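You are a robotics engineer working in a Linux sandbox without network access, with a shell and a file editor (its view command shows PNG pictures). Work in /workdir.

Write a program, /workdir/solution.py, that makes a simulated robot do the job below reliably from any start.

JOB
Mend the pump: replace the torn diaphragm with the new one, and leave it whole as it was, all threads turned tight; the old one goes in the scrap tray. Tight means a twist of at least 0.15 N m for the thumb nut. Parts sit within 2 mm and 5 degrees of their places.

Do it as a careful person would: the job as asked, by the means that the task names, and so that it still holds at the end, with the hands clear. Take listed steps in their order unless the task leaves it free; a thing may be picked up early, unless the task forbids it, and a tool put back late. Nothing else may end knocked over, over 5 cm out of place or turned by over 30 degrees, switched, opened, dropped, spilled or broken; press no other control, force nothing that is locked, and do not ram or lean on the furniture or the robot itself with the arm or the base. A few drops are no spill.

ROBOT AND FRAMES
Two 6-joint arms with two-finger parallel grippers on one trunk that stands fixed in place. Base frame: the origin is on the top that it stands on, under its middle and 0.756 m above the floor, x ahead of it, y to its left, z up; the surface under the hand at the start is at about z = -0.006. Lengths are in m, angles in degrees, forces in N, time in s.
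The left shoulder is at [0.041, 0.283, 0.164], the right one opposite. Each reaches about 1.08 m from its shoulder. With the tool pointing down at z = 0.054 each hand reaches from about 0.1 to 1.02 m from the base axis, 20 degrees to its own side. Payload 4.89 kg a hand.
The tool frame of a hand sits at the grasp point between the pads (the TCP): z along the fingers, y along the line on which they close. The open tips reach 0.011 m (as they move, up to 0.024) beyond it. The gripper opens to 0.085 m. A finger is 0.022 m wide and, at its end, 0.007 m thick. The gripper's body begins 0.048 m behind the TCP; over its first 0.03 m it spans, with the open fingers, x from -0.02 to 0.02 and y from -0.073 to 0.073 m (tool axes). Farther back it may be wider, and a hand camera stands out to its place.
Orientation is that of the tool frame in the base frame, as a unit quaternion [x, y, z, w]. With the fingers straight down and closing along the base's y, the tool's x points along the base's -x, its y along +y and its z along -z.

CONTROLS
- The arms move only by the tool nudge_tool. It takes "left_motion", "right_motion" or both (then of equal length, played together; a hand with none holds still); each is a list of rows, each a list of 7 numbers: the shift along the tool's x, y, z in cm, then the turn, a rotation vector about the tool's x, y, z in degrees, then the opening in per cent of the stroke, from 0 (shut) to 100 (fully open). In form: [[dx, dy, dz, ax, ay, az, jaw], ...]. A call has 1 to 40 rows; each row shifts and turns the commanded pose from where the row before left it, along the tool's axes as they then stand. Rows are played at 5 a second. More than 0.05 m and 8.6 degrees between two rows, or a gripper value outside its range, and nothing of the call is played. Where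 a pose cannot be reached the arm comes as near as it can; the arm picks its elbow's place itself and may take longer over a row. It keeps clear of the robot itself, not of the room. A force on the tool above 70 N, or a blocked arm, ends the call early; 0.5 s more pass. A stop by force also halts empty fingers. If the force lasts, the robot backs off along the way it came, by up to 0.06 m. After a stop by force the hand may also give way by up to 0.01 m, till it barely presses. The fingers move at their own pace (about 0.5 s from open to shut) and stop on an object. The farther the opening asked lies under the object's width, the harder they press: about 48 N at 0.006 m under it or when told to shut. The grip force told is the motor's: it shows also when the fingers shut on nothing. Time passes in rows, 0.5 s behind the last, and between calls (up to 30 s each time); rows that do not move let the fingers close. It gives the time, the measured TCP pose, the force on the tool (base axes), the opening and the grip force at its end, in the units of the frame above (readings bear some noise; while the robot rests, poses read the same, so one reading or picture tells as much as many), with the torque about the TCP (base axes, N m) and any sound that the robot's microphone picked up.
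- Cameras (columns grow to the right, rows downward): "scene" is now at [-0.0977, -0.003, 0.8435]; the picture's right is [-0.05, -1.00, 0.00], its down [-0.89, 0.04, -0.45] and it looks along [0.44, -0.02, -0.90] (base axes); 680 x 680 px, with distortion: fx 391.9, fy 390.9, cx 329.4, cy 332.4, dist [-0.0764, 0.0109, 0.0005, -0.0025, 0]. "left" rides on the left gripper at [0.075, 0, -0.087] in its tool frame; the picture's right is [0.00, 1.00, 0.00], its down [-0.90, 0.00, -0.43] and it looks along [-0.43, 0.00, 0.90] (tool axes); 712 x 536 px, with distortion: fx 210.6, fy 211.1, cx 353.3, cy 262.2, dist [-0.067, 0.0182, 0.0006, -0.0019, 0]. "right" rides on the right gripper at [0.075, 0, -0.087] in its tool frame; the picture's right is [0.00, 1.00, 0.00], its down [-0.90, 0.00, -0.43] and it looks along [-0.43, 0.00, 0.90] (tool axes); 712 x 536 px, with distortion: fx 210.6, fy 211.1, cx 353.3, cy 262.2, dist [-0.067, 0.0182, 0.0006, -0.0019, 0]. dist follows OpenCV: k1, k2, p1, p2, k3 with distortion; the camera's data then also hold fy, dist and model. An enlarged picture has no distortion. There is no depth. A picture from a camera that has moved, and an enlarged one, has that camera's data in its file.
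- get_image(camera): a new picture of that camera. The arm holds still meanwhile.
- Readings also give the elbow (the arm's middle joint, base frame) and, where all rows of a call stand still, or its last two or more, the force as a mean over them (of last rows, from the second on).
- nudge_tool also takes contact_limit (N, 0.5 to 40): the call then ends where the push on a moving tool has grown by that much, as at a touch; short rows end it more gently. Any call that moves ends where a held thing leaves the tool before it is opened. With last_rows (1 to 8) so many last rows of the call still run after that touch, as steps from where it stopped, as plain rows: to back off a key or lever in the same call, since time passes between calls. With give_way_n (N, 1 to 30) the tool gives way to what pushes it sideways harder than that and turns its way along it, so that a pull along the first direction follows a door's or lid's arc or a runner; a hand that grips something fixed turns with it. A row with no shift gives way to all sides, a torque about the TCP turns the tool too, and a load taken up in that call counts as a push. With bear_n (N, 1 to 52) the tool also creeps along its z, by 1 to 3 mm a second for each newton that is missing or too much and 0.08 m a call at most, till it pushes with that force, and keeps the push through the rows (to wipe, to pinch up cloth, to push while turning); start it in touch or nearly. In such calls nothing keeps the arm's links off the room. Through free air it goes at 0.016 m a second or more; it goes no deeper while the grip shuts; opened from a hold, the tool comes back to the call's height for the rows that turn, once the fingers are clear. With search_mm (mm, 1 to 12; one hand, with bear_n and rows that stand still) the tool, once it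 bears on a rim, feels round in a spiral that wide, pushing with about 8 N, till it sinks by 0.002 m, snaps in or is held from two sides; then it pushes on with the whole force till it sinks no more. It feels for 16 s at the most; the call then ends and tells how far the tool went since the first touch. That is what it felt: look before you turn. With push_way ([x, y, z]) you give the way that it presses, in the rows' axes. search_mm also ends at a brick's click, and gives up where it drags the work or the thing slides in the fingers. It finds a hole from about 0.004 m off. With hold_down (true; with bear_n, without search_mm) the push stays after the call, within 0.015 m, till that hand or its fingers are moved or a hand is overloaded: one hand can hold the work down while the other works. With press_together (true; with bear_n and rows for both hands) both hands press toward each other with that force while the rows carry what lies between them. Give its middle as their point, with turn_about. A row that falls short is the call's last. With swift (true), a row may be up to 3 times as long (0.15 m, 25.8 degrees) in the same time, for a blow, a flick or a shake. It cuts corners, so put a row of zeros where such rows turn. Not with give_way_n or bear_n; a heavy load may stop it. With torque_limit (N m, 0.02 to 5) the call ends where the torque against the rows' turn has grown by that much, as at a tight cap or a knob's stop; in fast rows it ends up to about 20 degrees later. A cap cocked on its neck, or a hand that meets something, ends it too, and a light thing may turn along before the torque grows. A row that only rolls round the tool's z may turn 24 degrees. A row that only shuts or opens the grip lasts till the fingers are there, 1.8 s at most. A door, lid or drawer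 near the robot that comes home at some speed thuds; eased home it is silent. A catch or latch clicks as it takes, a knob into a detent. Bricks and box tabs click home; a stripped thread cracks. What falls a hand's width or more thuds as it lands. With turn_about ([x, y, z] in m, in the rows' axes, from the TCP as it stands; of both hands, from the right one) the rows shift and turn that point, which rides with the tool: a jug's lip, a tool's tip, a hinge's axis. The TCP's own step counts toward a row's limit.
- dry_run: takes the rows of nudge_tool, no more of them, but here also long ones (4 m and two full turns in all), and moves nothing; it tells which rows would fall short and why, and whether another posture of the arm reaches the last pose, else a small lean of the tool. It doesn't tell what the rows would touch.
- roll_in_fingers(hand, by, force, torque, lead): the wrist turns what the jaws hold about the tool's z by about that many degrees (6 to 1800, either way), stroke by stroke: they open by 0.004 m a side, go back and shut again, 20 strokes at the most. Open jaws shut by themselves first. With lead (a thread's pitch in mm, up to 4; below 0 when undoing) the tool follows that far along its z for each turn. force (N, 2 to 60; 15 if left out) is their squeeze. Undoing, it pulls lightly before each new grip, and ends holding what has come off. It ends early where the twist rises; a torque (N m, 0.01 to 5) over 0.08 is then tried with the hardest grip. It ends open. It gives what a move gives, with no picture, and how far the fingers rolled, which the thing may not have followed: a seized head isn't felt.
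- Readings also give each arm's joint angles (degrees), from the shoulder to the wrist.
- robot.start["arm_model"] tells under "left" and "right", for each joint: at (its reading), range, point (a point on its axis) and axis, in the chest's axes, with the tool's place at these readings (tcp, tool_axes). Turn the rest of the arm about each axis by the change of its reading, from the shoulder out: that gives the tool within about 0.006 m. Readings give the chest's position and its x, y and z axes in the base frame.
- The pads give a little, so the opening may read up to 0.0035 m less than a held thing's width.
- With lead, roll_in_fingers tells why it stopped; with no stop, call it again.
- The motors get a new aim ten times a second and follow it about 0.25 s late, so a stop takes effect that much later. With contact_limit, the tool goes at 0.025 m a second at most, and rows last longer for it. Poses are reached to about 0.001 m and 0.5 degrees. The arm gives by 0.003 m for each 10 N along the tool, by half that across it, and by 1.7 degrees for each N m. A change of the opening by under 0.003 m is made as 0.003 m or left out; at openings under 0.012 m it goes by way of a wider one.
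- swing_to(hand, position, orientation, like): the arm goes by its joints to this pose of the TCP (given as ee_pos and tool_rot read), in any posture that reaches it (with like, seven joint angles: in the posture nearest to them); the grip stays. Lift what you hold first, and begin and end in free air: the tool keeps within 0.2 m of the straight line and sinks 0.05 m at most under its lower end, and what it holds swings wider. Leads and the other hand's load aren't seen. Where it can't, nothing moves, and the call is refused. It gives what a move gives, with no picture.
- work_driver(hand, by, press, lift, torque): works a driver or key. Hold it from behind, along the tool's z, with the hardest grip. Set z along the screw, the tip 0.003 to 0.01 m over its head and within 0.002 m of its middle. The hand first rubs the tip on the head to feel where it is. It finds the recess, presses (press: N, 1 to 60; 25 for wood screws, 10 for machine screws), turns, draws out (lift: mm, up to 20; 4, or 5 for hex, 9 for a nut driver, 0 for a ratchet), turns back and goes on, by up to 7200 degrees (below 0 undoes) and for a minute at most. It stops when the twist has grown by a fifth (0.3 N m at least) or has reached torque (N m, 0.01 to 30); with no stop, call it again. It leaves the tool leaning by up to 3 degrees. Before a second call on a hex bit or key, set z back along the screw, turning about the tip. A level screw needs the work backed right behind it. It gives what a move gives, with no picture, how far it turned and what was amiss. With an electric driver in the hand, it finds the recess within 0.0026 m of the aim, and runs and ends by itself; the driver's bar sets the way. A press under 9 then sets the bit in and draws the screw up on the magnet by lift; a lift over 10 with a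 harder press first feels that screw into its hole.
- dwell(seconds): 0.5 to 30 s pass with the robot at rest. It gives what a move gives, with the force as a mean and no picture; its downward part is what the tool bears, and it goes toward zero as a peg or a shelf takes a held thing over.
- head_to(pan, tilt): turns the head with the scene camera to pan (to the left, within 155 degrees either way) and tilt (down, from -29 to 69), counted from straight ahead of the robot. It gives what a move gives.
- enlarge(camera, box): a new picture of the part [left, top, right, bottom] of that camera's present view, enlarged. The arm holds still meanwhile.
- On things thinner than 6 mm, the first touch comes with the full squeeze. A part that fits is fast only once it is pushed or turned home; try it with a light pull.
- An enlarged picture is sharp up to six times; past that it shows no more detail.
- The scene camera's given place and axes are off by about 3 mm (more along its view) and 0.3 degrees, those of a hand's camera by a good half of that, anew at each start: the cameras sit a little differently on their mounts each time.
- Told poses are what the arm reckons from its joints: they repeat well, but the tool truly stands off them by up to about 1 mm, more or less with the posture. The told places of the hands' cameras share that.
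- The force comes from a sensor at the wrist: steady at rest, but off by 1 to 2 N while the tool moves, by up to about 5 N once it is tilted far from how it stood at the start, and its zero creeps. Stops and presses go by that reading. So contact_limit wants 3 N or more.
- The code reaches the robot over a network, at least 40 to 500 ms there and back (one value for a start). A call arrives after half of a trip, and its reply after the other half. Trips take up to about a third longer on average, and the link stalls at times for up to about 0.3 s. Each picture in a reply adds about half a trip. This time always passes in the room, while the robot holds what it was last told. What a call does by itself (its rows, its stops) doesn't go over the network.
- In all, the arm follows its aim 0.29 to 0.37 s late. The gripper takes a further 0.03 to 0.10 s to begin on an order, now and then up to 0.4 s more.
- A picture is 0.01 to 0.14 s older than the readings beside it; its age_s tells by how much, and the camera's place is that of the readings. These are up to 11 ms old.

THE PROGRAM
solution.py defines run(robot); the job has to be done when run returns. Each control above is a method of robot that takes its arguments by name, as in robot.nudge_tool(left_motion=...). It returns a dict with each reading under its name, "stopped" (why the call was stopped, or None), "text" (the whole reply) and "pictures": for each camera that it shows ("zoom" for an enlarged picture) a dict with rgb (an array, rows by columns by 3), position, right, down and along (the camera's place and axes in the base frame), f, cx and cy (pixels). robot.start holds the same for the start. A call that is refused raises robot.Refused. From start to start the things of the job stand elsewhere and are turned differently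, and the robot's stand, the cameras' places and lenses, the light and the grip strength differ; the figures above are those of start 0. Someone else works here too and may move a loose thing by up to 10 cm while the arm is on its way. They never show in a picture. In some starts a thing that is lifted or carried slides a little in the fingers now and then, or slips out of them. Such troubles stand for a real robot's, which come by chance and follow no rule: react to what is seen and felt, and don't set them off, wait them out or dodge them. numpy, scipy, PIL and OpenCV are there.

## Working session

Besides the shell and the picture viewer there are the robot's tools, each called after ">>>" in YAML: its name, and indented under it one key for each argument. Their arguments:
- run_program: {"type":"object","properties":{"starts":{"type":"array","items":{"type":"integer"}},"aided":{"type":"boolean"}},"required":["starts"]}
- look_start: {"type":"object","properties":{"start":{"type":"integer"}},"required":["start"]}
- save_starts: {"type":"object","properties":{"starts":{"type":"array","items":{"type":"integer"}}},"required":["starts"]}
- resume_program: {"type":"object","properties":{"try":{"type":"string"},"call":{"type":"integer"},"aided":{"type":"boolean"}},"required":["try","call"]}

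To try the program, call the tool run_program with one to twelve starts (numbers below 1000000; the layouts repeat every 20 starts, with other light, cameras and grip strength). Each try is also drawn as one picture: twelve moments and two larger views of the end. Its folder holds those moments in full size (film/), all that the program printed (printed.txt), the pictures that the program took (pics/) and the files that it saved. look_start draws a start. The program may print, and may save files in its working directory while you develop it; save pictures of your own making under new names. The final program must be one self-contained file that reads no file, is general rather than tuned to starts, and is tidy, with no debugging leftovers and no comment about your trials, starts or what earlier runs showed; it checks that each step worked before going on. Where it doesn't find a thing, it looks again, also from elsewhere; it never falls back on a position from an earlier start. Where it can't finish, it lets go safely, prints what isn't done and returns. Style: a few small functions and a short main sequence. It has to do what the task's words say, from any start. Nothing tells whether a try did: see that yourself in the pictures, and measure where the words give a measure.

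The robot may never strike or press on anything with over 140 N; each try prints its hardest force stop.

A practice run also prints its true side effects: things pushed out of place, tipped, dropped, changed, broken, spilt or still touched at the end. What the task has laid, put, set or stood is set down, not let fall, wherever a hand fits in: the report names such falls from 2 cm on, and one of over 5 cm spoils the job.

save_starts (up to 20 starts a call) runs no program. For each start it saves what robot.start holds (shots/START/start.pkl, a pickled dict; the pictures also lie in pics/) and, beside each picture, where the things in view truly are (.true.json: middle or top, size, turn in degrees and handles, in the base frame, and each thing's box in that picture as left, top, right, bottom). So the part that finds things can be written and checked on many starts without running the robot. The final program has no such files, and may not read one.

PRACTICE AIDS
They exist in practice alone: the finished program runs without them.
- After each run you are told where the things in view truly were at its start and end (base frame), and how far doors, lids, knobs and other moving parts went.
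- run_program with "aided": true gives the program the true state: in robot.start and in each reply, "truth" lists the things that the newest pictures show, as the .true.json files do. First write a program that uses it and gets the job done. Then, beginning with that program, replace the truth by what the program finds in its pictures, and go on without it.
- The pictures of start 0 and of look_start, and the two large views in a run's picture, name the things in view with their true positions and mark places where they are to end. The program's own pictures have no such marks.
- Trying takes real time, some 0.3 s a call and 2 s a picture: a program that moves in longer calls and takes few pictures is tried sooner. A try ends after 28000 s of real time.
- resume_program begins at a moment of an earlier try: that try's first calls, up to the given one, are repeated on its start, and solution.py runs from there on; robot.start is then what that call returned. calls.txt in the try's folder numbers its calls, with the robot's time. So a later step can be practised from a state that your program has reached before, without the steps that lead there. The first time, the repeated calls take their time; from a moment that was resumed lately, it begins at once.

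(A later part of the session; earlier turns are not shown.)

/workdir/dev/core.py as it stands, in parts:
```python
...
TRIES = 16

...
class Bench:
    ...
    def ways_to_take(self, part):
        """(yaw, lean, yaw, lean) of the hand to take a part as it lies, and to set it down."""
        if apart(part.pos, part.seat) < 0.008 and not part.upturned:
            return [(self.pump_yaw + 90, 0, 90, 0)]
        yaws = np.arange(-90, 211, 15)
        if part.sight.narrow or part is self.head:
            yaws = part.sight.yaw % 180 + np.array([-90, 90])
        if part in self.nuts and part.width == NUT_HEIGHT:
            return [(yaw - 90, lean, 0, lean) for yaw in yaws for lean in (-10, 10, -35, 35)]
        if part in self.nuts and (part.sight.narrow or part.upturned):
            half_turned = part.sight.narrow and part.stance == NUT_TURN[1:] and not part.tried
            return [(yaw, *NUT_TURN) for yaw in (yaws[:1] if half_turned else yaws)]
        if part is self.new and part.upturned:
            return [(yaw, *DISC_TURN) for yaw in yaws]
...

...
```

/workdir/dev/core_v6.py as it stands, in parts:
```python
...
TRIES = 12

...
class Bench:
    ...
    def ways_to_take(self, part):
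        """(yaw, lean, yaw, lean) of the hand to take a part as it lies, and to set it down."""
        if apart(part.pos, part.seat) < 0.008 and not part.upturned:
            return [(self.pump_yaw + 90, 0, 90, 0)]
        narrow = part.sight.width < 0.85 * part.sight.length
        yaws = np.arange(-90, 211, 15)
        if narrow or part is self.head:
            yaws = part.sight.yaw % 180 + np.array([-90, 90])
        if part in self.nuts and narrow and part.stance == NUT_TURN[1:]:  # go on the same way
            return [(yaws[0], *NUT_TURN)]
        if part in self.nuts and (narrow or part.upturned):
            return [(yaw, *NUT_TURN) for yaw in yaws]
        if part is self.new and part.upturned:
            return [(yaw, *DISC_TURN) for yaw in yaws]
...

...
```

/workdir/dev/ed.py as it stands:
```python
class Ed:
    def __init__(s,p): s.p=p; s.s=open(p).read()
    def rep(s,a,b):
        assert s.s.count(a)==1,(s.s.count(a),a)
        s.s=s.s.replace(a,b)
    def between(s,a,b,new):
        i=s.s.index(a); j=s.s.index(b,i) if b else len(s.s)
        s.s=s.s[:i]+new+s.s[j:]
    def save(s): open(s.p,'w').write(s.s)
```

View /tmp/pale.png

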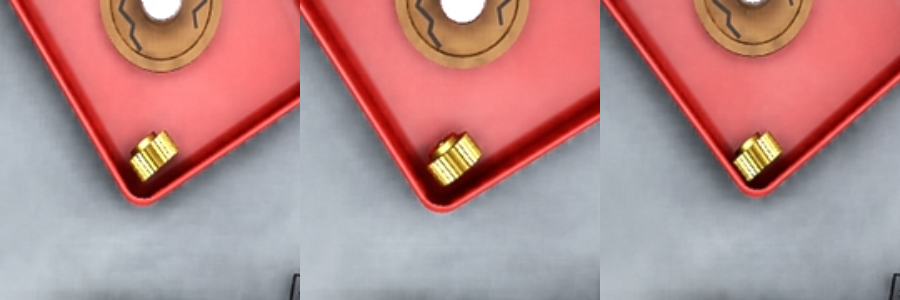

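```bash
cd /workdir && cp dev/core_v6.py dev/core.py && cat > /tmp/e.py <<'EOF'
import sys; sys.path.insert(0,'dev')
from ed import Ed
e=Ed('dev/core.py')
e.rep('TRIES = 12','TRIES = 16')
e.between('        if part in self.nuts and narrow and part.stance','        if part is self.new and part.upturned','''        if part in self.nuts and (narrow or part.upturned):
            half_turned = narrow and part.stance == NUT_TURN[1:] and not part.tried
            return [(yaw, *NUT_TURN) for yaw in (yaws[:1] if half_turned else yaws)]
''')
e.save()
EOF
python3 /tmp/e.py; awk 'length>100{print FILENAME": "FNR}' dev/core.py; cp dev/core.py solution.py; cp dev/core.py dev/core_v7.py; diff dev/core_v4.py solution.py | grep '^>' | head -70
```

```text
> # Places to look from, in three rounds that are shifted against glare and things in the way.
> LOOKOUTS = [(x + dx, y + dy) for dx, dy in [(0, 0), (0.03, -0.07), (0, 0.07)]
>             for x, y in [(0.25, 0.0), (0.2, 0.2), (0.27, -0.2), (0.08, -0.15), (0.08, 0.12),
>                          (0.45, 0.15), (0.47, -0.08), (0.42, -0.35)]]
> NUT_TURN, DISC_TURN = (40, 0, -40), (-45, -70, 67)
> TRIES = 16
>         mask = ((abs((hue - middle + 180) % 360 - 180) < spread)
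>                 & (saturation > least) & (saturation * value > 0.07))
>         if colour == "brass":  # where it shines, it is pale yellow
>             yellow = saturation * np.interp(hue, (30, 60, 95, 110), (0, 1, 1, 0))
>             mask |= (yellow > 0.11) & (value > 0.85)
>         return np.uint8(mask)
>             radius = int((ignore.radius + 0.009) / self.scale)
>             cv2.circle(bare, self.cell(ignore.pos), radius, 1, -1)
>             if 0.018 < blob.length < 0.034 and 0.011 < blob.width < 0.029]
> def discs_in(view, level, colour):
> def torn_diaphragms_in(view, level):
>     return discs_in(view, level, "brown")
> 
> 
>     return [disc for disc in discs_in(view, level, "black") if disc.fill > 0.95]
>         """Fit the mount so that all (view, point) sightings of a point agree; gives the point."""
>             if view and apart(part.pos, place) >= 0.03:
>                 view = self.locate(part, part.pos) or view
>                 return view
>             half_turned = narrow and part.stance == NUT_TURN[1:] and not part.tried
>             return [(yaw, *NUT_TURN) for yaw in (yaws[:1] if half_turned else yaws)]
>         return [(yaw, lean, 0, lean) for yaw in yaws for lean in (0, -20, 20, -35, 35)]
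>         """A roomy place on the working arm's side; far from everything for a leaning hand."""
>         handy = self.arm.foot + (0.5, 0, 0) if lean else pump + (0.1, -0.1, 0)
>         elbow_room = 0.42 if lean else 0.29
>             if (spot[1] < pump[1] - 0.08 and apart(spot, self.arm.foot) > elbow_room
>         part.pos, part.stance = spot, (yaw, lean)
>         above = at(arm.aim, self.table + LOOKOUT)
>         try:
>             arm.move(above)
>         except OutOfReach:  # the arm's own shoulder is in the way
>             arm.move(above + 0.15 * heading(bearing(above - arm.foot)), contact_limit=8)
>         try:
>             view = bench.look(centre, 0.16)
>         except OutOfReach:
>             continue
>     sightings = [sighting(first, *station) for station in stations]
>     first = at(bench.camera.calibrate(sightings), first[2])
>     middle = at((first + second) / 2, bench.table)
>     seats = [first, second, middle + HEAD_SEAT * UP, middle + DIAPHRAGM_SEAT * UP]
```

>>> run_program:
  starts: [500,501,502,503,504,505,506,507,508,509]

```text
start 500: the program ran to its end; ended at 1193 s after 260 calls; force stops 0; side effects: none; picture: runs/042_start500/film.png
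truly, at the start (base frame, m): new diaphragm middle [0.256, 0.145, 0.0], turned 3.0 degrees; valve plate middle [0.236, -0.002, 0.091], turned -96.0 degrees; head cover middle [0.245, -0.003, 0.112], turned -96.0 degrees; thumb nut middle [0.239, 0.035, 0.128], turned -96.0 degrees; thumb nut middle [0.232, -0.04, 0.128], turned -96.0 degrees; scrap top [0.352, -0.16, -0.004], turned -100.0 degrees; leaflet middle [0.565, 0.295, 0.124], turned -101.0 degrees; scrap tray middle [0.352, -0.16, 0.004], turned -100.0 degrees
truly, at the end (base frame, m): new diaphragm middle [0.235, -0.002, 0.083], turned -62.0 degrees; valve plate middle [0.236, -0.002, 0.091], turned -96.0 degrees; head cover middle [0.245, -0.003, 0.112], turned -96.0 degrees; thumb nut middle [0.239, 0.035, 0.128], turned -16.0 degrees; thumb nut middle [0.232, -0.04, 0.128], turned -20.0 degrees; torn diaphragm middle [0.351, -0.16, 0.004], turned -90.0 degrees; scrap top [0.352, -0.16, -0.004], turned -100.0 degrees; scrap tray middle [0.352, -0.16, 0.004], turned -100.0 degrees
The pump is mended and both nuts are tight.

start 501: the program ran to its end; ended at 1430 s after 391 calls; force stops 0; side effects: none; picture: runs/042_start501/film.png
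truly, at the start (base frame, m): new diaphragm middle [0.222, 0.043, -0.001], turned -175.0 degrees; valve plate middle [0.251, -0.108, 0.089], turned -94.0 degrees; head cover middle [0.26, -0.108, 0.11], turned -94.0 degrees; thumb nut middle [0.254, -0.07, 0.127], turned -94.0 degrees; thumb nut middle [0.248, -0.145, 0.127], turned -94.0 degrees; scrap top [0.322, -0.368, -0.006], turned -119.0 degrees; leaflet middle [0.446, 0.216, 0.123], turned -88.0 degrees; scrap tray middle [0.322, -0.368, 0.003], turned -119.0 degrees
truly, at the end (base frame, m): new diaphragm middle [0.25, -0.108, 0.082], turned -133.0 degrees; valve plate middle [0.25, -0.107, 0.089], turned -94.0 degrees; head cover middle [0.26, -0.108, 0.11], turned -94.0 degrees; thumb nut middle [0.254, -0.07, 0.127], turned 133.0 degrees; thumb nut middle [0.248, -0.145, 0.127], turned -45.0 degrees; torn diaphragm middle [0.322, -0.368, 0.003], turned -90.0 degrees; scrap top [0.322, -0.368, -0.006], turned -119.0 degrees; scrap tray middle [0.322, -0.368, 0.003], turned -119.0 degrees
Trying again: the thumb nut has slipped out of the fingers.
Trying again: the thumb nut had to be taken aslant.
Trying again: the thumb nut is not the right way up.
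Trying again: the thumb nut had to be taken aslant.
Trying again: the thumb nut had to be taken aslant.
The pump is mended and both nuts are tight.

start 502: the program ran to its end; ended at 1226 s after 271 calls; force stops 0; side effects: none; picture: runs/042_start502/film.png
truly, at the start (base frame, m): new diaphragm middle [0.359, 0.085, 0.005], turned 107.0 degrees; valve plate middle [0.256, -0.019, 0.095], turned -88.0 degrees; head cover middle [0.266, -0.019, 0.116], turned -88.0 degrees; thumb nut middle [0.255, 0.019, 0.133], turned -88.0 degrees; thumb nut middle [0.257, -0.057, 0.133], turned -88.0 degrees; scrap top [0.301, -0.202, 0.0], turned -63.0 degrees; leaflet middle [0.573, 0.278, 0.129], turned -79.0 degrees; scrap tray middle [0.301, -0.202, 0.009], turned -63.0 degrees
truly, at the end (base frame, m): new diaphragm middle [0.255, -0.019, 0.088], turned -10.0 degrees; valve plate middle [0.256, -0.019, 0.095], turned -89.0 degrees; head cover middle [0.266, -0.019, 0.116], turned -89.0 degrees; thumb nut middle [0.255, 0.019, 0.133], turned -10.0 degrees; thumb nut middle [0.257, -0.057, 0.133], turned -9.0 degrees; torn diaphragm middle [0.302, -0.202, 0.009], turned -90.0 degrees; scrap top [0.301, -0.202, 0.0], turned -63.0 degrees; scrap tray middle [0.301, -0.202, 0.009], turned -63.0 degrees
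Trying again: the new diaphragm is not where it was expected.
The pump is mended and both nuts are tight.

start 503: the program ran to its end; ended at 1266 s after 303 calls; force stops 0; side effects: none; picture: runs/042_start503/film.png
truly, at the start (base frame, m): new diaphragm middle [0.097, 0.135, 0.009], turned -78.0 degrees; valve plate middle [0.219, 0.062, 0.099], turned -86.0 degrees; head cover middle [0.229, 0.062, 0.12], turned -86.0 degrees; thumb nut middle [0.216, 0.1, 0.136], turned -86.0 degrees; thumb nut middle [0.222, 0.024, 0.136], turned -86.0 degrees; scrap top [0.319, -0.156, 0.004], turned -100.0 degrees; leaflet middle [0.426, 0.42, 0.133], turned -85.0 degrees; scrap tray middle [0.319, -0.156, 0.012], turned -100.0 degrees
truly, at the end (base frame, m): valve plate middle [0.219, 0.062, 0.099], turned -86.0 degrees; head cover middle [0.228, 0.062, 0.12], turned -86.0 degrees; thumb nut middle [0.216, 0.1, 0.136], turned 3.0 degrees; thumb nut middle [0.222, 0.024, 0.136], turned -8.0 degrees; torn diaphragm middle [0.319, -0.154, 0.013], turned -151.0 degrees; scrap top [0.319, -0.156, 0.004], turned -100.0 degrees; scrap tray middle [0.319, -0.156, 0.012], turned -100.0 degrees
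Trying again: the torn diaphragm has slipped out of the fingers.
Trying again: the torn diaphragm had to be taken aslant.
The pump is mended and both nuts are tight.

start 504: the program ran to its end; ended at 1139 s after 250 calls; force stops 0; side effects: none; picture: runs/042_start504/film.png
truly, at the start (base frame, m): new diaphragm middle [0.368, 0.154, 0.006], turned 153.0 degrees; valve plate middle [0.223, 0.03, 0.096], turned -96.0 degrees; head cover middle [0.233, 0.029, 0.117], turned -96.0 degrees; thumb nut middle [0.227, 0.068, 0.134], turned -96.0 degrees; thumb nut middle [0.219, -0.008, 0.134], turned -96.0 degrees; scrap top [0.323, -0.151, 0.001], turned -58.0 degrees; leaflet middle [0.579, 0.188, 0.13], turned -101.0 degrees; scrap tray middle [0.323, -0.151, 0.01], turned -58.0 degrees
truly, at the end (base frame, m): new diaphragm middle [0.223, 0.029, 0.089], turned 117.0 degrees; valve plate middle [0.223, 0.03, 0.096], turned -96.0 degrees; head cover middle [0.233, 0.029, 0.117], turned -96.0 degrees; thumb nut middle [0.227, 0.068, 0.134], turned -18.0 degrees; thumb nut middle [0.219, -0.008, 0.134], turned -18.0 degrees; torn diaphragm middle [0.324, -0.151, 0.01], turned -90.0 degrees; scrap top [0.323, -0.151, 0.001], turned -58.0 degrees; scrap tray middle [0.323, -0.151, 0.01], turned -58.0 degrees
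The pump is mended and both nuts are tight.

start 505: the program ran to its end; ended at 1454 s after 365 calls; force stops 0; side effects: none; picture: runs/042_start505/film.png
truly, at the start (base frame, m): new diaphragm middle [0.228, 0.121, 0.007], turned 128.0 degrees; valve plate middle [0.158, -0.002, 0.097], turned -93.0 degrees; head cover middle [0.168, -0.003, 0.118], turned -93.0 degrees; thumb nut middle [0.16, 0.036, 0.134], turned -93.0 degrees; thumb nut middle [0.156, -0.04, 0.134], turned -93.0 degrees; scrap top [0.068, -0.189, 0.002], turned -70.0 degrees; leaflet middle [0.476, 0.171, 0.13], turned -79.0 degrees
truly, at the end (base frame, m): new diaphragm middle [0.158, -0.003, 0.09], turned 21.0 degrees; valve plate middle [0.158, -0.002, 0.097], turned -93.0 degrees; head cover middle [0.168, -0.003, 0.118], turned -93.0 degrees; thumb nut middle [0.16, 0.036, 0.134], turned -7.0 degrees; thumb nut middle [0.156, -0.04, 0.134], turned 13.0 degrees; torn diaphragm middle [0.068, -0.173, 0.011], turned -92.0 degrees; scrap top [0.068, -0.189, 0.002], turned -70.0 degrees; scrap tray middle [0.068, -0.189, 0.01], turned -70.0 degrees; leaflet middle [0.476, 0.171, 0.13], turned -79.0 degrees
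Trying again: the thumb nut has slipped out of the fingers.
Trying again: the thumb nut had to be taken aslant.
Trying again: the thumb nut is not the right way up.
Trying again: the thumb nut had to be taken aslant.
Trying again: the thumb nut had to be taken aslant.
Trying again: the thumb nut has slipped out of the fingers.
The pump is mended and both nuts are tight.

start 506: the program ran to its end; ended at 1147 s after 262 calls; force stops 0; side effects: none; picture: runs/042_start506/film.png
truly, at the start (base frame, m): new diaphragm middle [0.278, 0.201, 0.001], turned -82.0 degrees; valve plate middle [0.224, 0.016, 0.091], turned -97.0 degrees; head cover middle [0.234, 0.015, 0.112], turned -97.0 degrees; thumb nut middle [0.229, 0.054, 0.129], turned -97.0 degrees; thumb nut middle [0.22, -0.022, 0.129], turned -97.0 degrees; scrap top [0.35, -0.218, -0.004], turned -129.0 degrees; leaflet middle [0.501, 0.322, 0.125], turned -82.0 degrees; scrap tray middle [0.35, -0.218, 0.005], turned -129.0 degrees
truly, at the end (base frame, m): new diaphragm middle [0.225, 0.017, 0.084], turned -87.0 degrees; valve plate middle [0.224, 0.016, 0.091], turned -97.0 degrees; head cover middle [0.233, 0.015, 0.112], turned -97.0 degrees; thumb nut middle [0.229, 0.054, 0.129], turned -18.0 degrees; thumb nut middle [0.22, -0.022, 0.129], turned -22.0 degrees; torn diaphragm middle [0.35, -0.218, 0.005], turned -90.0 degrees; scrap top [0.35, -0.218, -0.004], turned -129.0 degrees; scrap tray middle [0.35, -0.218, 0.005], turned -129.0 degrees
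The pump is mended and both nuts are tight.

start 507: the program ran to its end; ended at 1230 s after 301 calls; force stops 0; side effects: none; picture: runs/042_start507/film.png
truly, at the start (base frame, m): new diaphragm middle [0.482, 0.122, 0.004], turned -139.0 degrees; valve plate middle [0.242, 0.093, 0.094], turned -93.0 degrees; head cover middle [0.252, 0.093, 0.115], turned -93.0 degrees; thumb nut middle [0.245, 0.131, 0.132], turned -93.0 degrees; thumb nut middle [0.24, 0.055, 0.132], turned -93.0 degrees; scrap top [0.393, -0.128, -0.001], turned -110.0 degrees; leaflet middle [0.573, 0.398, 0.128], turned -89.0 degrees; scrap tray middle [0.393, -0.128, 0.008], turned -110.0 degrees
truly, at the end (base frame, m): new diaphragm middle [0.242, 0.093, 0.087], turned -142.0 degrees; valve plate middle [0.243, 0.094, 0.094], turned -94.0 degrees; head cover middle [0.252, 0.093, 0.115], turned -94.0 degrees; thumb nut middle [0.245, 0.131, 0.132], turned -2.0 degrees; thumb nut middle [0.24, 0.055, 0.132], turned 16.0 degrees; torn diaphragm middle [0.392, -0.128, 0.008], turned -90.0 degrees; scrap top [0.393, -0.128, -0.001], turned -110.0 degrees; scrap tray middle [0.393, -0.128, 0.008], turned -110.0 degrees
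Trying again: the fingers did not close on the thumb nut.
The pump is mended and both nuts are tight.

start 508: the program ran to its end; ended at 1216 s after 262 calls; force stops 0; side effects: none; picture: runs/042_start508/film.png
truly, at the start (base frame, m): new diaphragm middle [0.272, 0.167, -0.001], turned 108.0 degrees; valve plate middle [0.182, 0.069, 0.09], turned -88.0 degrees; head cover middle [0.191, 0.07, 0.111], turned -88.0 degrees; thumb nut middle [0.181, 0.107, 0.127], turned -88.0 degrees; thumb nut middle [0.183, 0.031, 0.127], turned -88.0 degrees; scrap top [0.375, -0.153, -0.005], turned -77.0 degrees; leaflet middle [0.47, 0.365, 0.123], turned -75.0 degrees; scrap tray middle [0.375, -0.153, 0.003], turned -77.0 degrees
truly, at the end (base frame, m): new diaphragm middle [0.182, 0.07, 0.082], turned -70.0 degrees; valve plate middle [0.182, 0.07, 0.09], turned -88.0 degrees; head cover middle [0.192, 0.07, 0.111], turned -88.0 degrees; thumb nut middle [0.181, 0.107, 0.127], turned -11.0 degrees; thumb nut middle [0.183, 0.031, 0.127], turned -18.0 degrees; torn diaphragm middle [0.374, -0.153, 0.003], turned -90.0 degrees; scrap top [0.375, -0.153, -0.005], turned -77.0 degrees; scrap tray middle [0.375, -0.153, 0.003], turned -77.0 degrees
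The pump is mended and both nuts are tight.

start 509: the program ran to its end; ended at 1155 s after 274 calls; force stops 0; side effects: none; picture: runs/042_start509/film.png
truly, at the start (base frame, m): new diaphragm middle [0.156, 0.108, 0.005], turned -13.0 degrees; valve plate middle [0.263, 0.076, 0.096], turned -93.0 degrees; head cover middle [0.272, 0.075, 0.117], turned -93.0 degrees; thumb nut middle [0.265, 0.114, 0.133], turned -93.0 degrees; thumb nut middle [0.261, 0.038, 0.133], turned -93.0 degrees; scrap top [0.25, -0.124, 0.001], turned -175.0 degrees; leaflet middle [0.56, 0.217, 0.129], turned -101.0 degrees; scrap tray middle [0.25, -0.124, 0.009], turned -175.0 degrees
truly, at the end (base frame, m): valve plate middle [0.263, 0.076, 0.096], turned -93.0 degrees; head cover middle [0.272, 0.075, 0.117], turned -93.0 degrees; thumb nut middle [0.265, 0.114, 0.133], turned 29.0 degrees; thumb nut middle [0.261, 0.038, 0.133], turned -17.0 degrees; torn diaphragm middle [0.251, -0.124, 0.009], turned -90.0 degrees; scrap top [0.25, -0.124, 0.001], turned -175.0 degrees; scrap tray middle [0.25, -0.124, 0.009], turned -175.0 degrees; leaflet middle [0.56, 0.217, 0.129], turned -101.0 degrees
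Trying again: the new diaphragm is not where it was expected.
Trying again: the new diaphragm has slipped out of the fingers.
The pump is mended and both nuts are tight.
```

>>> run_program:
  starts: [510,511,512,513,514,515,516,517,518,519]

```text
start 510: the program ran to its end; ended at 1152 s after 254 calls; force stops 0; side effects: none; picture: runs/043_start510/film.png
truly, at the start (base frame, m): new diaphragm middle [0.077, 0.079, 0.003], turned -45.0 degrees; valve plate middle [0.199, 0.052, 0.093], turned -84.0 degrees; head cover middle [0.209, 0.053, 0.114], turned -84.0 degrees; thumb nut middle [0.195, 0.089, 0.13], turned -84.0 degrees; thumb nut middle [0.203, 0.014, 0.13], turned -84.0 degrees; scrap top [0.36, -0.084, -0.002], turned -82.0 degrees; leaflet middle [0.408, 0.406, 0.126], turned -100.0 degrees; scrap tray middle [0.36, -0.084, 0.006], turned -82.0 degrees
truly, at the end (base frame, m): valve plate middle [0.199, 0.052, 0.093], turned -84.0 degrees; head cover middle [0.208, 0.053, 0.114], turned -84.0 degrees; thumb nut middle [0.195, 0.089, 0.13], turned -1.0 degrees; thumb nut middle [0.203, 0.014, 0.13], turned -7.0 degrees; torn diaphragm middle [0.36, -0.084, 0.007], turned -90.0 degrees; scrap top [0.36, -0.084, -0.002], turned -82.0 degrees; scrap tray middle [0.36, -0.084, 0.006], turned -82.0 degrees
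The pump is mended and both nuts are tight.

start 511: the program ran to its end; ended at 1216 s after 258 calls; force stops 0; side effects: none; picture: runs/043_start511/film.png
truly, at the start (base frame, m): new diaphragm middle [0.122, 0.092, 0.003], turned 0.0 degrees; valve plate middle [0.226, 0.074, 0.093], turned -87.0 degrees; head cover middle [0.235, 0.074, 0.114], turned -87.0 degrees; thumb nut middle [0.224, 0.112, 0.131], turned -87.0 degrees; thumb nut middle [0.228, 0.036, 0.131], turned -87.0 degrees; scrap top [0.234, -0.172, -0.002], turned -66.0 degrees; leaflet middle [0.434, 0.411, 0.127], turned -89.0 degrees
truly, at the end (base frame, m): valve plate middle [0.225, 0.074, 0.093], turned -87.0 degrees; head cover middle [0.235, 0.074, 0.114], turned -87.0 degrees; thumb nut middle [0.224, 0.112, 0.131], turned -71.0 degrees; thumb nut middle [0.228, 0.036, 0.131], turned -55.0 degrees; torn diaphragm middle [0.235, -0.171, 0.007], turned -90.0 degrees; scrap top [0.234, -0.172, -0.002], turned -66.0 degrees; scrap tray middle [0.234, -0.172, 0.007], turned -66.0 degrees
The pump is mended and both nuts are tight.

start 512: the program ran to its end; ended at 1245 s after 262 calls; force stops 0; side effects: none; picture: runs/043_start512/film.png
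truly, at the start (base frame, m): new diaphragm middle [0.132, 0.143, 0.009], turned 120.0 degrees; valve plate middle [0.189, 0.002, 0.099], turned -92.0 degrees; head cover middle [0.198, 0.001, 0.12], turned -92.0 degrees; thumb nut middle [0.19, 0.04, 0.136], turned -92.0 degrees; thumb nut middle [0.187, -0.036, 0.136], turned -92.0 degrees; scrap top [0.165, -0.215, 0.004], turned -92.0 degrees; leaflet middle [0.436, 0.144, 0.133], turned -82.0 degrees
truly, at the end (base frame, m): valve plate middle [0.189, 0.002, 0.099], turned -92.0 degrees; head cover middle [0.198, 0.001, 0.12], turned -92.0 degrees; thumb nut middle [0.19, 0.04, 0.136], turned -10.0 degrees; thumb nut middle [0.187, -0.036, 0.136], turned 3.0 degrees; torn diaphragm middle [0.172, -0.201, 0.013], turned -117.0 degrees; scrap top [0.165, -0.215, 0.004], turned -92.0 degrees; scrap tray middle [0.165, -0.215, 0.012], turned -92.0 degrees; leaflet middle [0.436, 0.144, 0.133], turned -82.0 degrees
The pump is mended and both nuts are tight.

start 513: the program ran to its end; ended at 1115 s after 261 calls; force stops 0; side effects: none; picture: runs/043_start513/film.png
truly, at the start (base frame, m): new diaphragm middle [0.293, 0.207, 0.0], turned -70.0 degrees; valve plate middle [0.269, -0.027, 0.09], turned -95.0 degrees; head cover middle [0.279, -0.028, 0.111], turned -95.0 degrees; thumb nut middle [0.272, 0.011, 0.127], turned -95.0 degrees; thumb nut middle [0.266, -0.065, 0.127], turned -95.0 degrees; scrap top [0.396, -0.213, -0.005], turned -111.0 degrees; leaflet middle [0.585, 0.165, 0.124], turned -107.0 degrees; scrap tray middle [0.396, -0.213, 0.003], turned -111.0 degrees
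truly, at the end (base frame, m): new diaphragm middle [0.269, -0.027, 0.083], turned -74.0 degrees; valve plate middle [0.269, -0.028, 0.09], turned -95.0 degrees; head cover middle [0.279, -0.028, 0.111], turned -95.0 degrees; thumb nut middle [0.272, 0.011, 0.127], turned -17.0 degrees; thumb nut middle [0.266, -0.065, 0.127], turned -12.0 degrees; torn diaphragm middle [0.398, -0.213, 0.004], turned -90.0 degrees; scrap top [0.396, -0.213, -0.005], turned -111.0 degrees; scrap tray middle [0.396, -0.213, 0.003], turned -111.0 degrees
The pump is mended and both nuts are tight.

start 514: the program ran to its end; ended at 1173 s after 254 calls; force stops 0; side effects: none; picture: runs/043_start514/film.png
truly, at the start (base frame, m): new diaphragm middle [0.159, -0.105, 0.002], turned 59.0 degrees; valve plate middle [0.18, 0.024, 0.093], turned -89.0 degrees; head cover middle [0.189, 0.024, 0.114], turned -89.0 degrees; thumb nut middle [0.179, 0.062, 0.13], turned -89.0 degrees; thumb nut middle [0.181, -0.014, 0.13], turned -89.0 degrees; scrap top [0.322, -0.126, -0.002], turned -56.0 degrees; leaflet middle [0.388, 0.374, 0.126], turned -107.0 degrees
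truly, at the end (base frame, m): new diaphragm middle [0.18, 0.023, 0.085], turned 62.0 degrees; valve plate middle [0.179, 0.024, 0.093], turned -89.0 degrees; head cover middle [0.189, 0.024, 0.114], turned -89.0 degrees; thumb nut middle [0.179, 0.062, 0.13], turned -8.0 degrees; thumb nut middle [0.181, -0.014, 0.13], turned -12.0 degrees; torn diaphragm middle [0.322, -0.126, 0.006], turned -90.0 degrees; scrap top [0.322, -0.126, -0.002], turned -56.0 degrees; scrap tray middle [0.322, -0.126, 0.006], turned -56.0 degrees
The pump is mended and both nuts are tight.

start 515: the program ran to its end; ended at 1320 s after 342 calls; force stops 0; side effects: none; picture: runs/043_start515/film.png
truly, at the start (base frame, m): new diaphragm middle [0.121, 0.058, 0.001], turned 142.0 degrees; valve plate middle [0.242, 0.037, 0.092], turned -90.0 degrees; head cover middle [0.252, 0.037, 0.113], turned -90.0 degrees; thumb nut middle [0.243, 0.075, 0.129], turned -90.0 degrees; thumb nut middle [0.242, -0.001, 0.129], turned -90.0 degrees; scrap top [0.353, -0.181, -0.003], turned -88.0 degrees; leaflet middle [0.5, 0.343, 0.125], turned -103.0 degrees; scrap tray middle [0.353, -0.181, 0.005], turned -88.0 degrees
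truly, at the end (base frame, m): valve plate middle [0.242, 0.038, 0.092], turned -91.0 degrees; head cover middle [0.252, 0.038, 0.112], turned -91.0 degrees; thumb nut middle [0.243, 0.075, 0.129], turned 10.0 degrees; thumb nut middle [0.242, -0.001, 0.129], turned -109.0 degrees; torn diaphragm middle [0.353, -0.182, 0.005], turned -95.0 degrees; scrap top [0.353, -0.181, -0.003], turned -88.0 degrees; scrap tray middle [0.353, -0.181, 0.005], turned -88.0 degrees
Trying again: the thumb nut has slipped out of the fingers.
Trying again: the thumb nut is not the right way up.
Trying again: the thumb nut had to be taken aslant.
Trying again: the thumb nut had to be taken aslant.
The pump is mended and both nuts are tight.

start 516: the program ran to its end; ended at 1185 s after 264 calls; force stops 0; side effects: none; picture: runs/043_start516/film.png
truly, at the start (base frame, m): new diaphragm middle [0.337, 0.174, 0.006], turned -88.0 degrees; valve plate middle [0.238, 0.085, 0.096], turned -88.0 degrees; head cover middle [0.248, 0.085, 0.117], turned -88.0 degrees; thumb nut middle [0.237, 0.123, 0.134], turned -88.0 degrees; thumb nut middle [0.24, 0.047, 0.134], turned -88.0 degrees; scrap top [0.404, -0.101, 0.001], turned -101.0 degrees; leaflet middle [0.559, 0.333, 0.13], turned -81.0 degrees; scrap tray middle [0.404, -0.101, 0.01], turned -101.0 degrees
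truly, at the end (base frame, m): new diaphragm middle [0.238, 0.084, 0.089], turned 96.0 degrees; valve plate middle [0.238, 0.085, 0.096], turned -88.0 degrees; head cover middle [0.248, 0.085, 0.117], turned -88.0 degrees; thumb nut middle [0.237, 0.123, 0.134], turned -6.0 degrees; thumb nut middle [0.24, 0.047, 0.134], turned -15.0 degrees; torn diaphragm middle [0.404, -0.102, 0.01], turned -90.0 degrees; scrap top [0.404, -0.101, 0.001], turned -101.0 degrees; scrap tray middle [0.404, -0.101, 0.01], turned -101.0 degrees
The pump is mended and both nuts are tight.

start 517: the program ran to its end; ended at 1141 s after 262 calls; force stops 0; side effects: none; picture: runs/043_start517/film.png
truly, at the start (base frame, m): new diaphragm middle [0.126, 0.258, 0.004], turned 110.0 degrees; valve plate middle [0.233, 0.034, 0.094], turned -87.0 degrees; head cover middle [0.242, 0.035, 0.115], turned -87.0 degrees; thumb nut middle [0.231, 0.072, 0.131], turned -87.0 degrees; thumb nut middle [0.235, -0.004, 0.131], turned -87.0 degrees; scrap top [0.188, -0.18, -0.001], turned -103.0 degrees; leaflet middle [0.428, 0.366, 0.128], turned -79.0 degrees
truly, at the end (base frame, m): valve plate middle [0.233, 0.034, 0.094], turned -87.0 degrees; head cover middle [0.243, 0.035, 0.115], turned -87.0 degrees; thumb nut middle [0.231, 0.072, 0.131], turned -7.0 degrees; thumb nut middle [0.235, -0.004, 0.131], turned 10.0 degrees; torn diaphragm middle [0.188, -0.181, 0.008], turned -89.0 degrees; scrap top [0.188, -0.18, -0.001], turned -103.0 degrees; scrap tray middle [0.188, -0.18, 0.007], turned -103.0 degrees
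The pump is mended and both nuts are tight.

start 518: the program ran to its end; ended at 1159 s after 254 calls; force stops 0; side effects: none; picture: runs/043_start518/film.png
truly, at the start (base frame, m): new diaphragm middle [0.245, 0.252, 0.005], turned 48.0 degrees; valve plate middle [0.181, 0.033, 0.096], turned -90.0 degrees; head cover middle [0.19, 0.033, 0.117], turned -90.0 degrees; thumb nut middle [0.181, 0.071, 0.133], turned -90.0 degrees; thumb nut middle [0.18, -0.005, 0.133], turned -90.0 degrees; scrap top [0.315, -0.118, 0.001], turned -119.0 degrees; leaflet middle [0.467, 0.318, 0.129], turned -79.0 degrees; scrap tray middle [0.315, -0.118, 0.009], turned -119.0 degrees
truly, at the end (base frame, m): new diaphragm middle [0.18, 0.033, 0.088], turned 48.0 degrees; valve plate middle [0.181, 0.032, 0.096], turned -90.0 degrees; head cover middle [0.19, 0.033, 0.117], turned -90.0 degrees; thumb nut middle [0.181, 0.071, 0.133], turned -4.0 degrees; thumb nut middle [0.18, -0.005, 0.133], turned -19.0 degrees; torn diaphragm middle [0.315, -0.118, 0.009], turned -90.0 degrees; scrap top [0.315, -0.118, 0.001], turned -119.0 degrees; scrap tray middle [0.315, -0.118, 0.009], turned -119.0 degrees
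The pump is mended and both nuts are tight.

start 519: the program ran to its end; ended at 1179 s after 254 calls; force stops 0; side effects: none; picture: runs/043_start519/film.png
truly, at the start (base frame, m): new diaphragm middle [0.262, 0.229, 0.006], turned -177.0 degrees; valve plate middle [0.254, 0.042, 0.096], turned -91.0 degrees; head cover middle [0.263, 0.042, 0.117], turned -91.0 degrees; thumb nut middle [0.254, 0.08, 0.134], turned -91.0 degrees; thumb nut middle [0.253, 0.004, 0.134], turned -91.0 degrees; scrap top [0.313, -0.114, 0.001], turned -80.0 degrees; leaflet middle [0.566, 0.375, 0.13], turned -100.0 degrees; scrap tray middle [0.313, -0.114, 0.01], turned -80.0 degrees
truly, at the end (base frame, m): valve plate middle [0.253, 0.043, 0.096], turned -91.0 degrees; head cover middle [0.263, 0.043, 0.117], turned -91.0 degrees; thumb nut middle [0.254, 0.08, 0.134], turned -14.0 degrees; thumb nut middle [0.253, 0.004, 0.134], turned -77.0 degrees; torn diaphragm middle [0.313, -0.114, 0.01], turned -85.0 degrees; scrap top [0.313, -0.114, 0.001], turned -80.0 degrees; scrap tray middle [0.313, -0.114, 0.01], turned -80.0 degrees
The pump is mended and both nuts are tight.
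```

View /workdir/runs/042_start509/film.png

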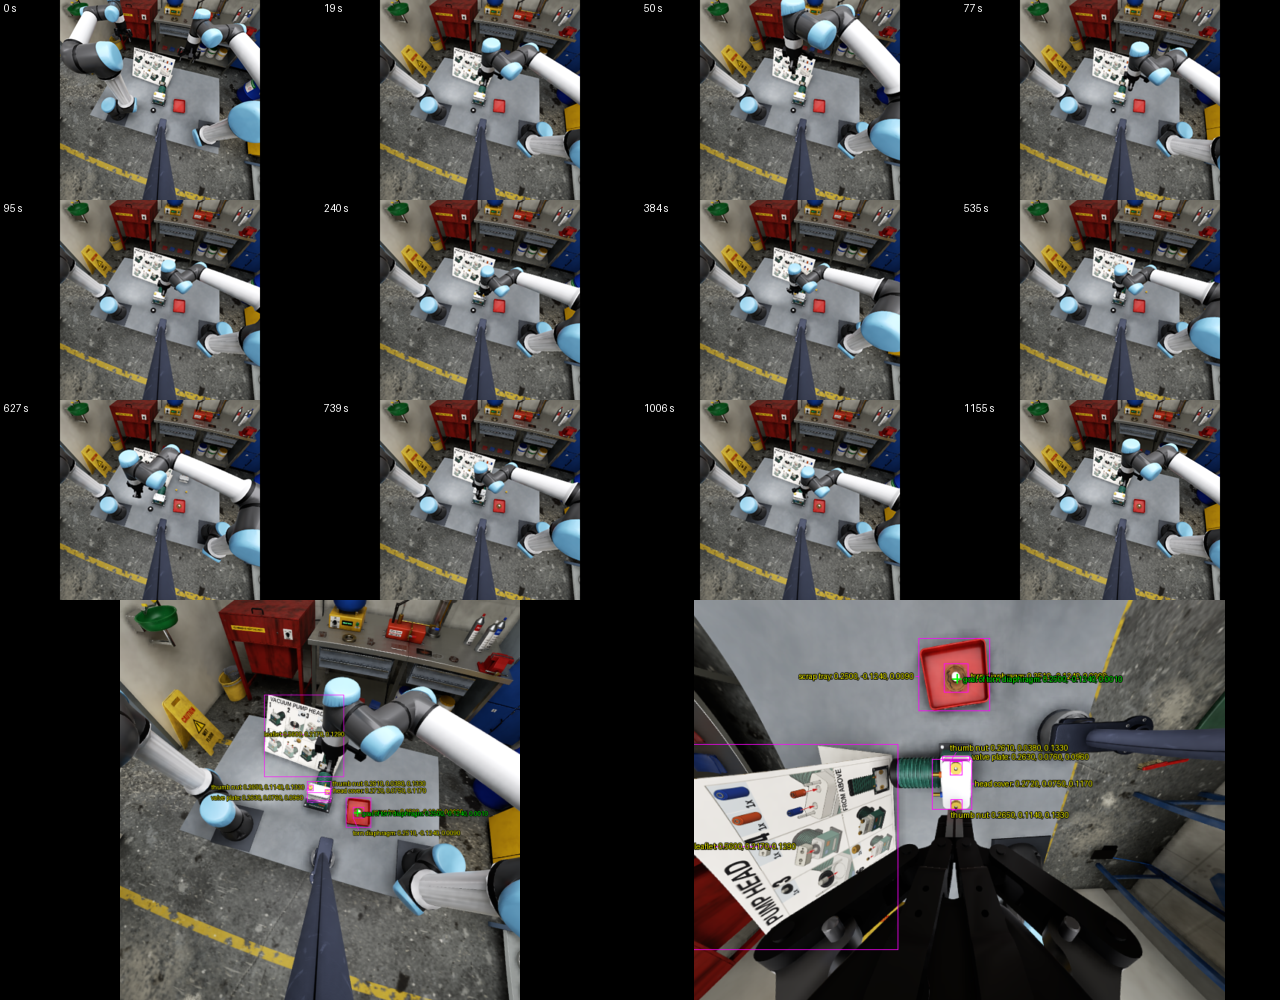

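```bash
cd /workdir && cmp solution.py runs/043_start519/solution.py && cmp solution.py runs/042_start500/solution.py && echo same; grep -nE "open\(|truth|pickle|imwrite|\.save|import os" solution.py; cat runs/04[23]_*/printed.txt | sort | uniq -c
```

```text
same
     20 The pump is mended and both nuts are tight.
      1 Trying again: the fingers did not close on the thumb nut.
      1 Trying again: the new diaphragm has slipped out of the fingers.
      2 Trying again: the new diaphragm is not where it was expected.
      8 Trying again: the thumb nut had to be taken aslant.
      4 Trying again: the thumb nut has slipped out of the fingers.
      3 Trying again: the thumb nut is not the right way up.
      1 Trying again: the torn diaphragm had to be taken aslant.
      1 Trying again: the torn diaphragm has slipped out of the fingers.
```

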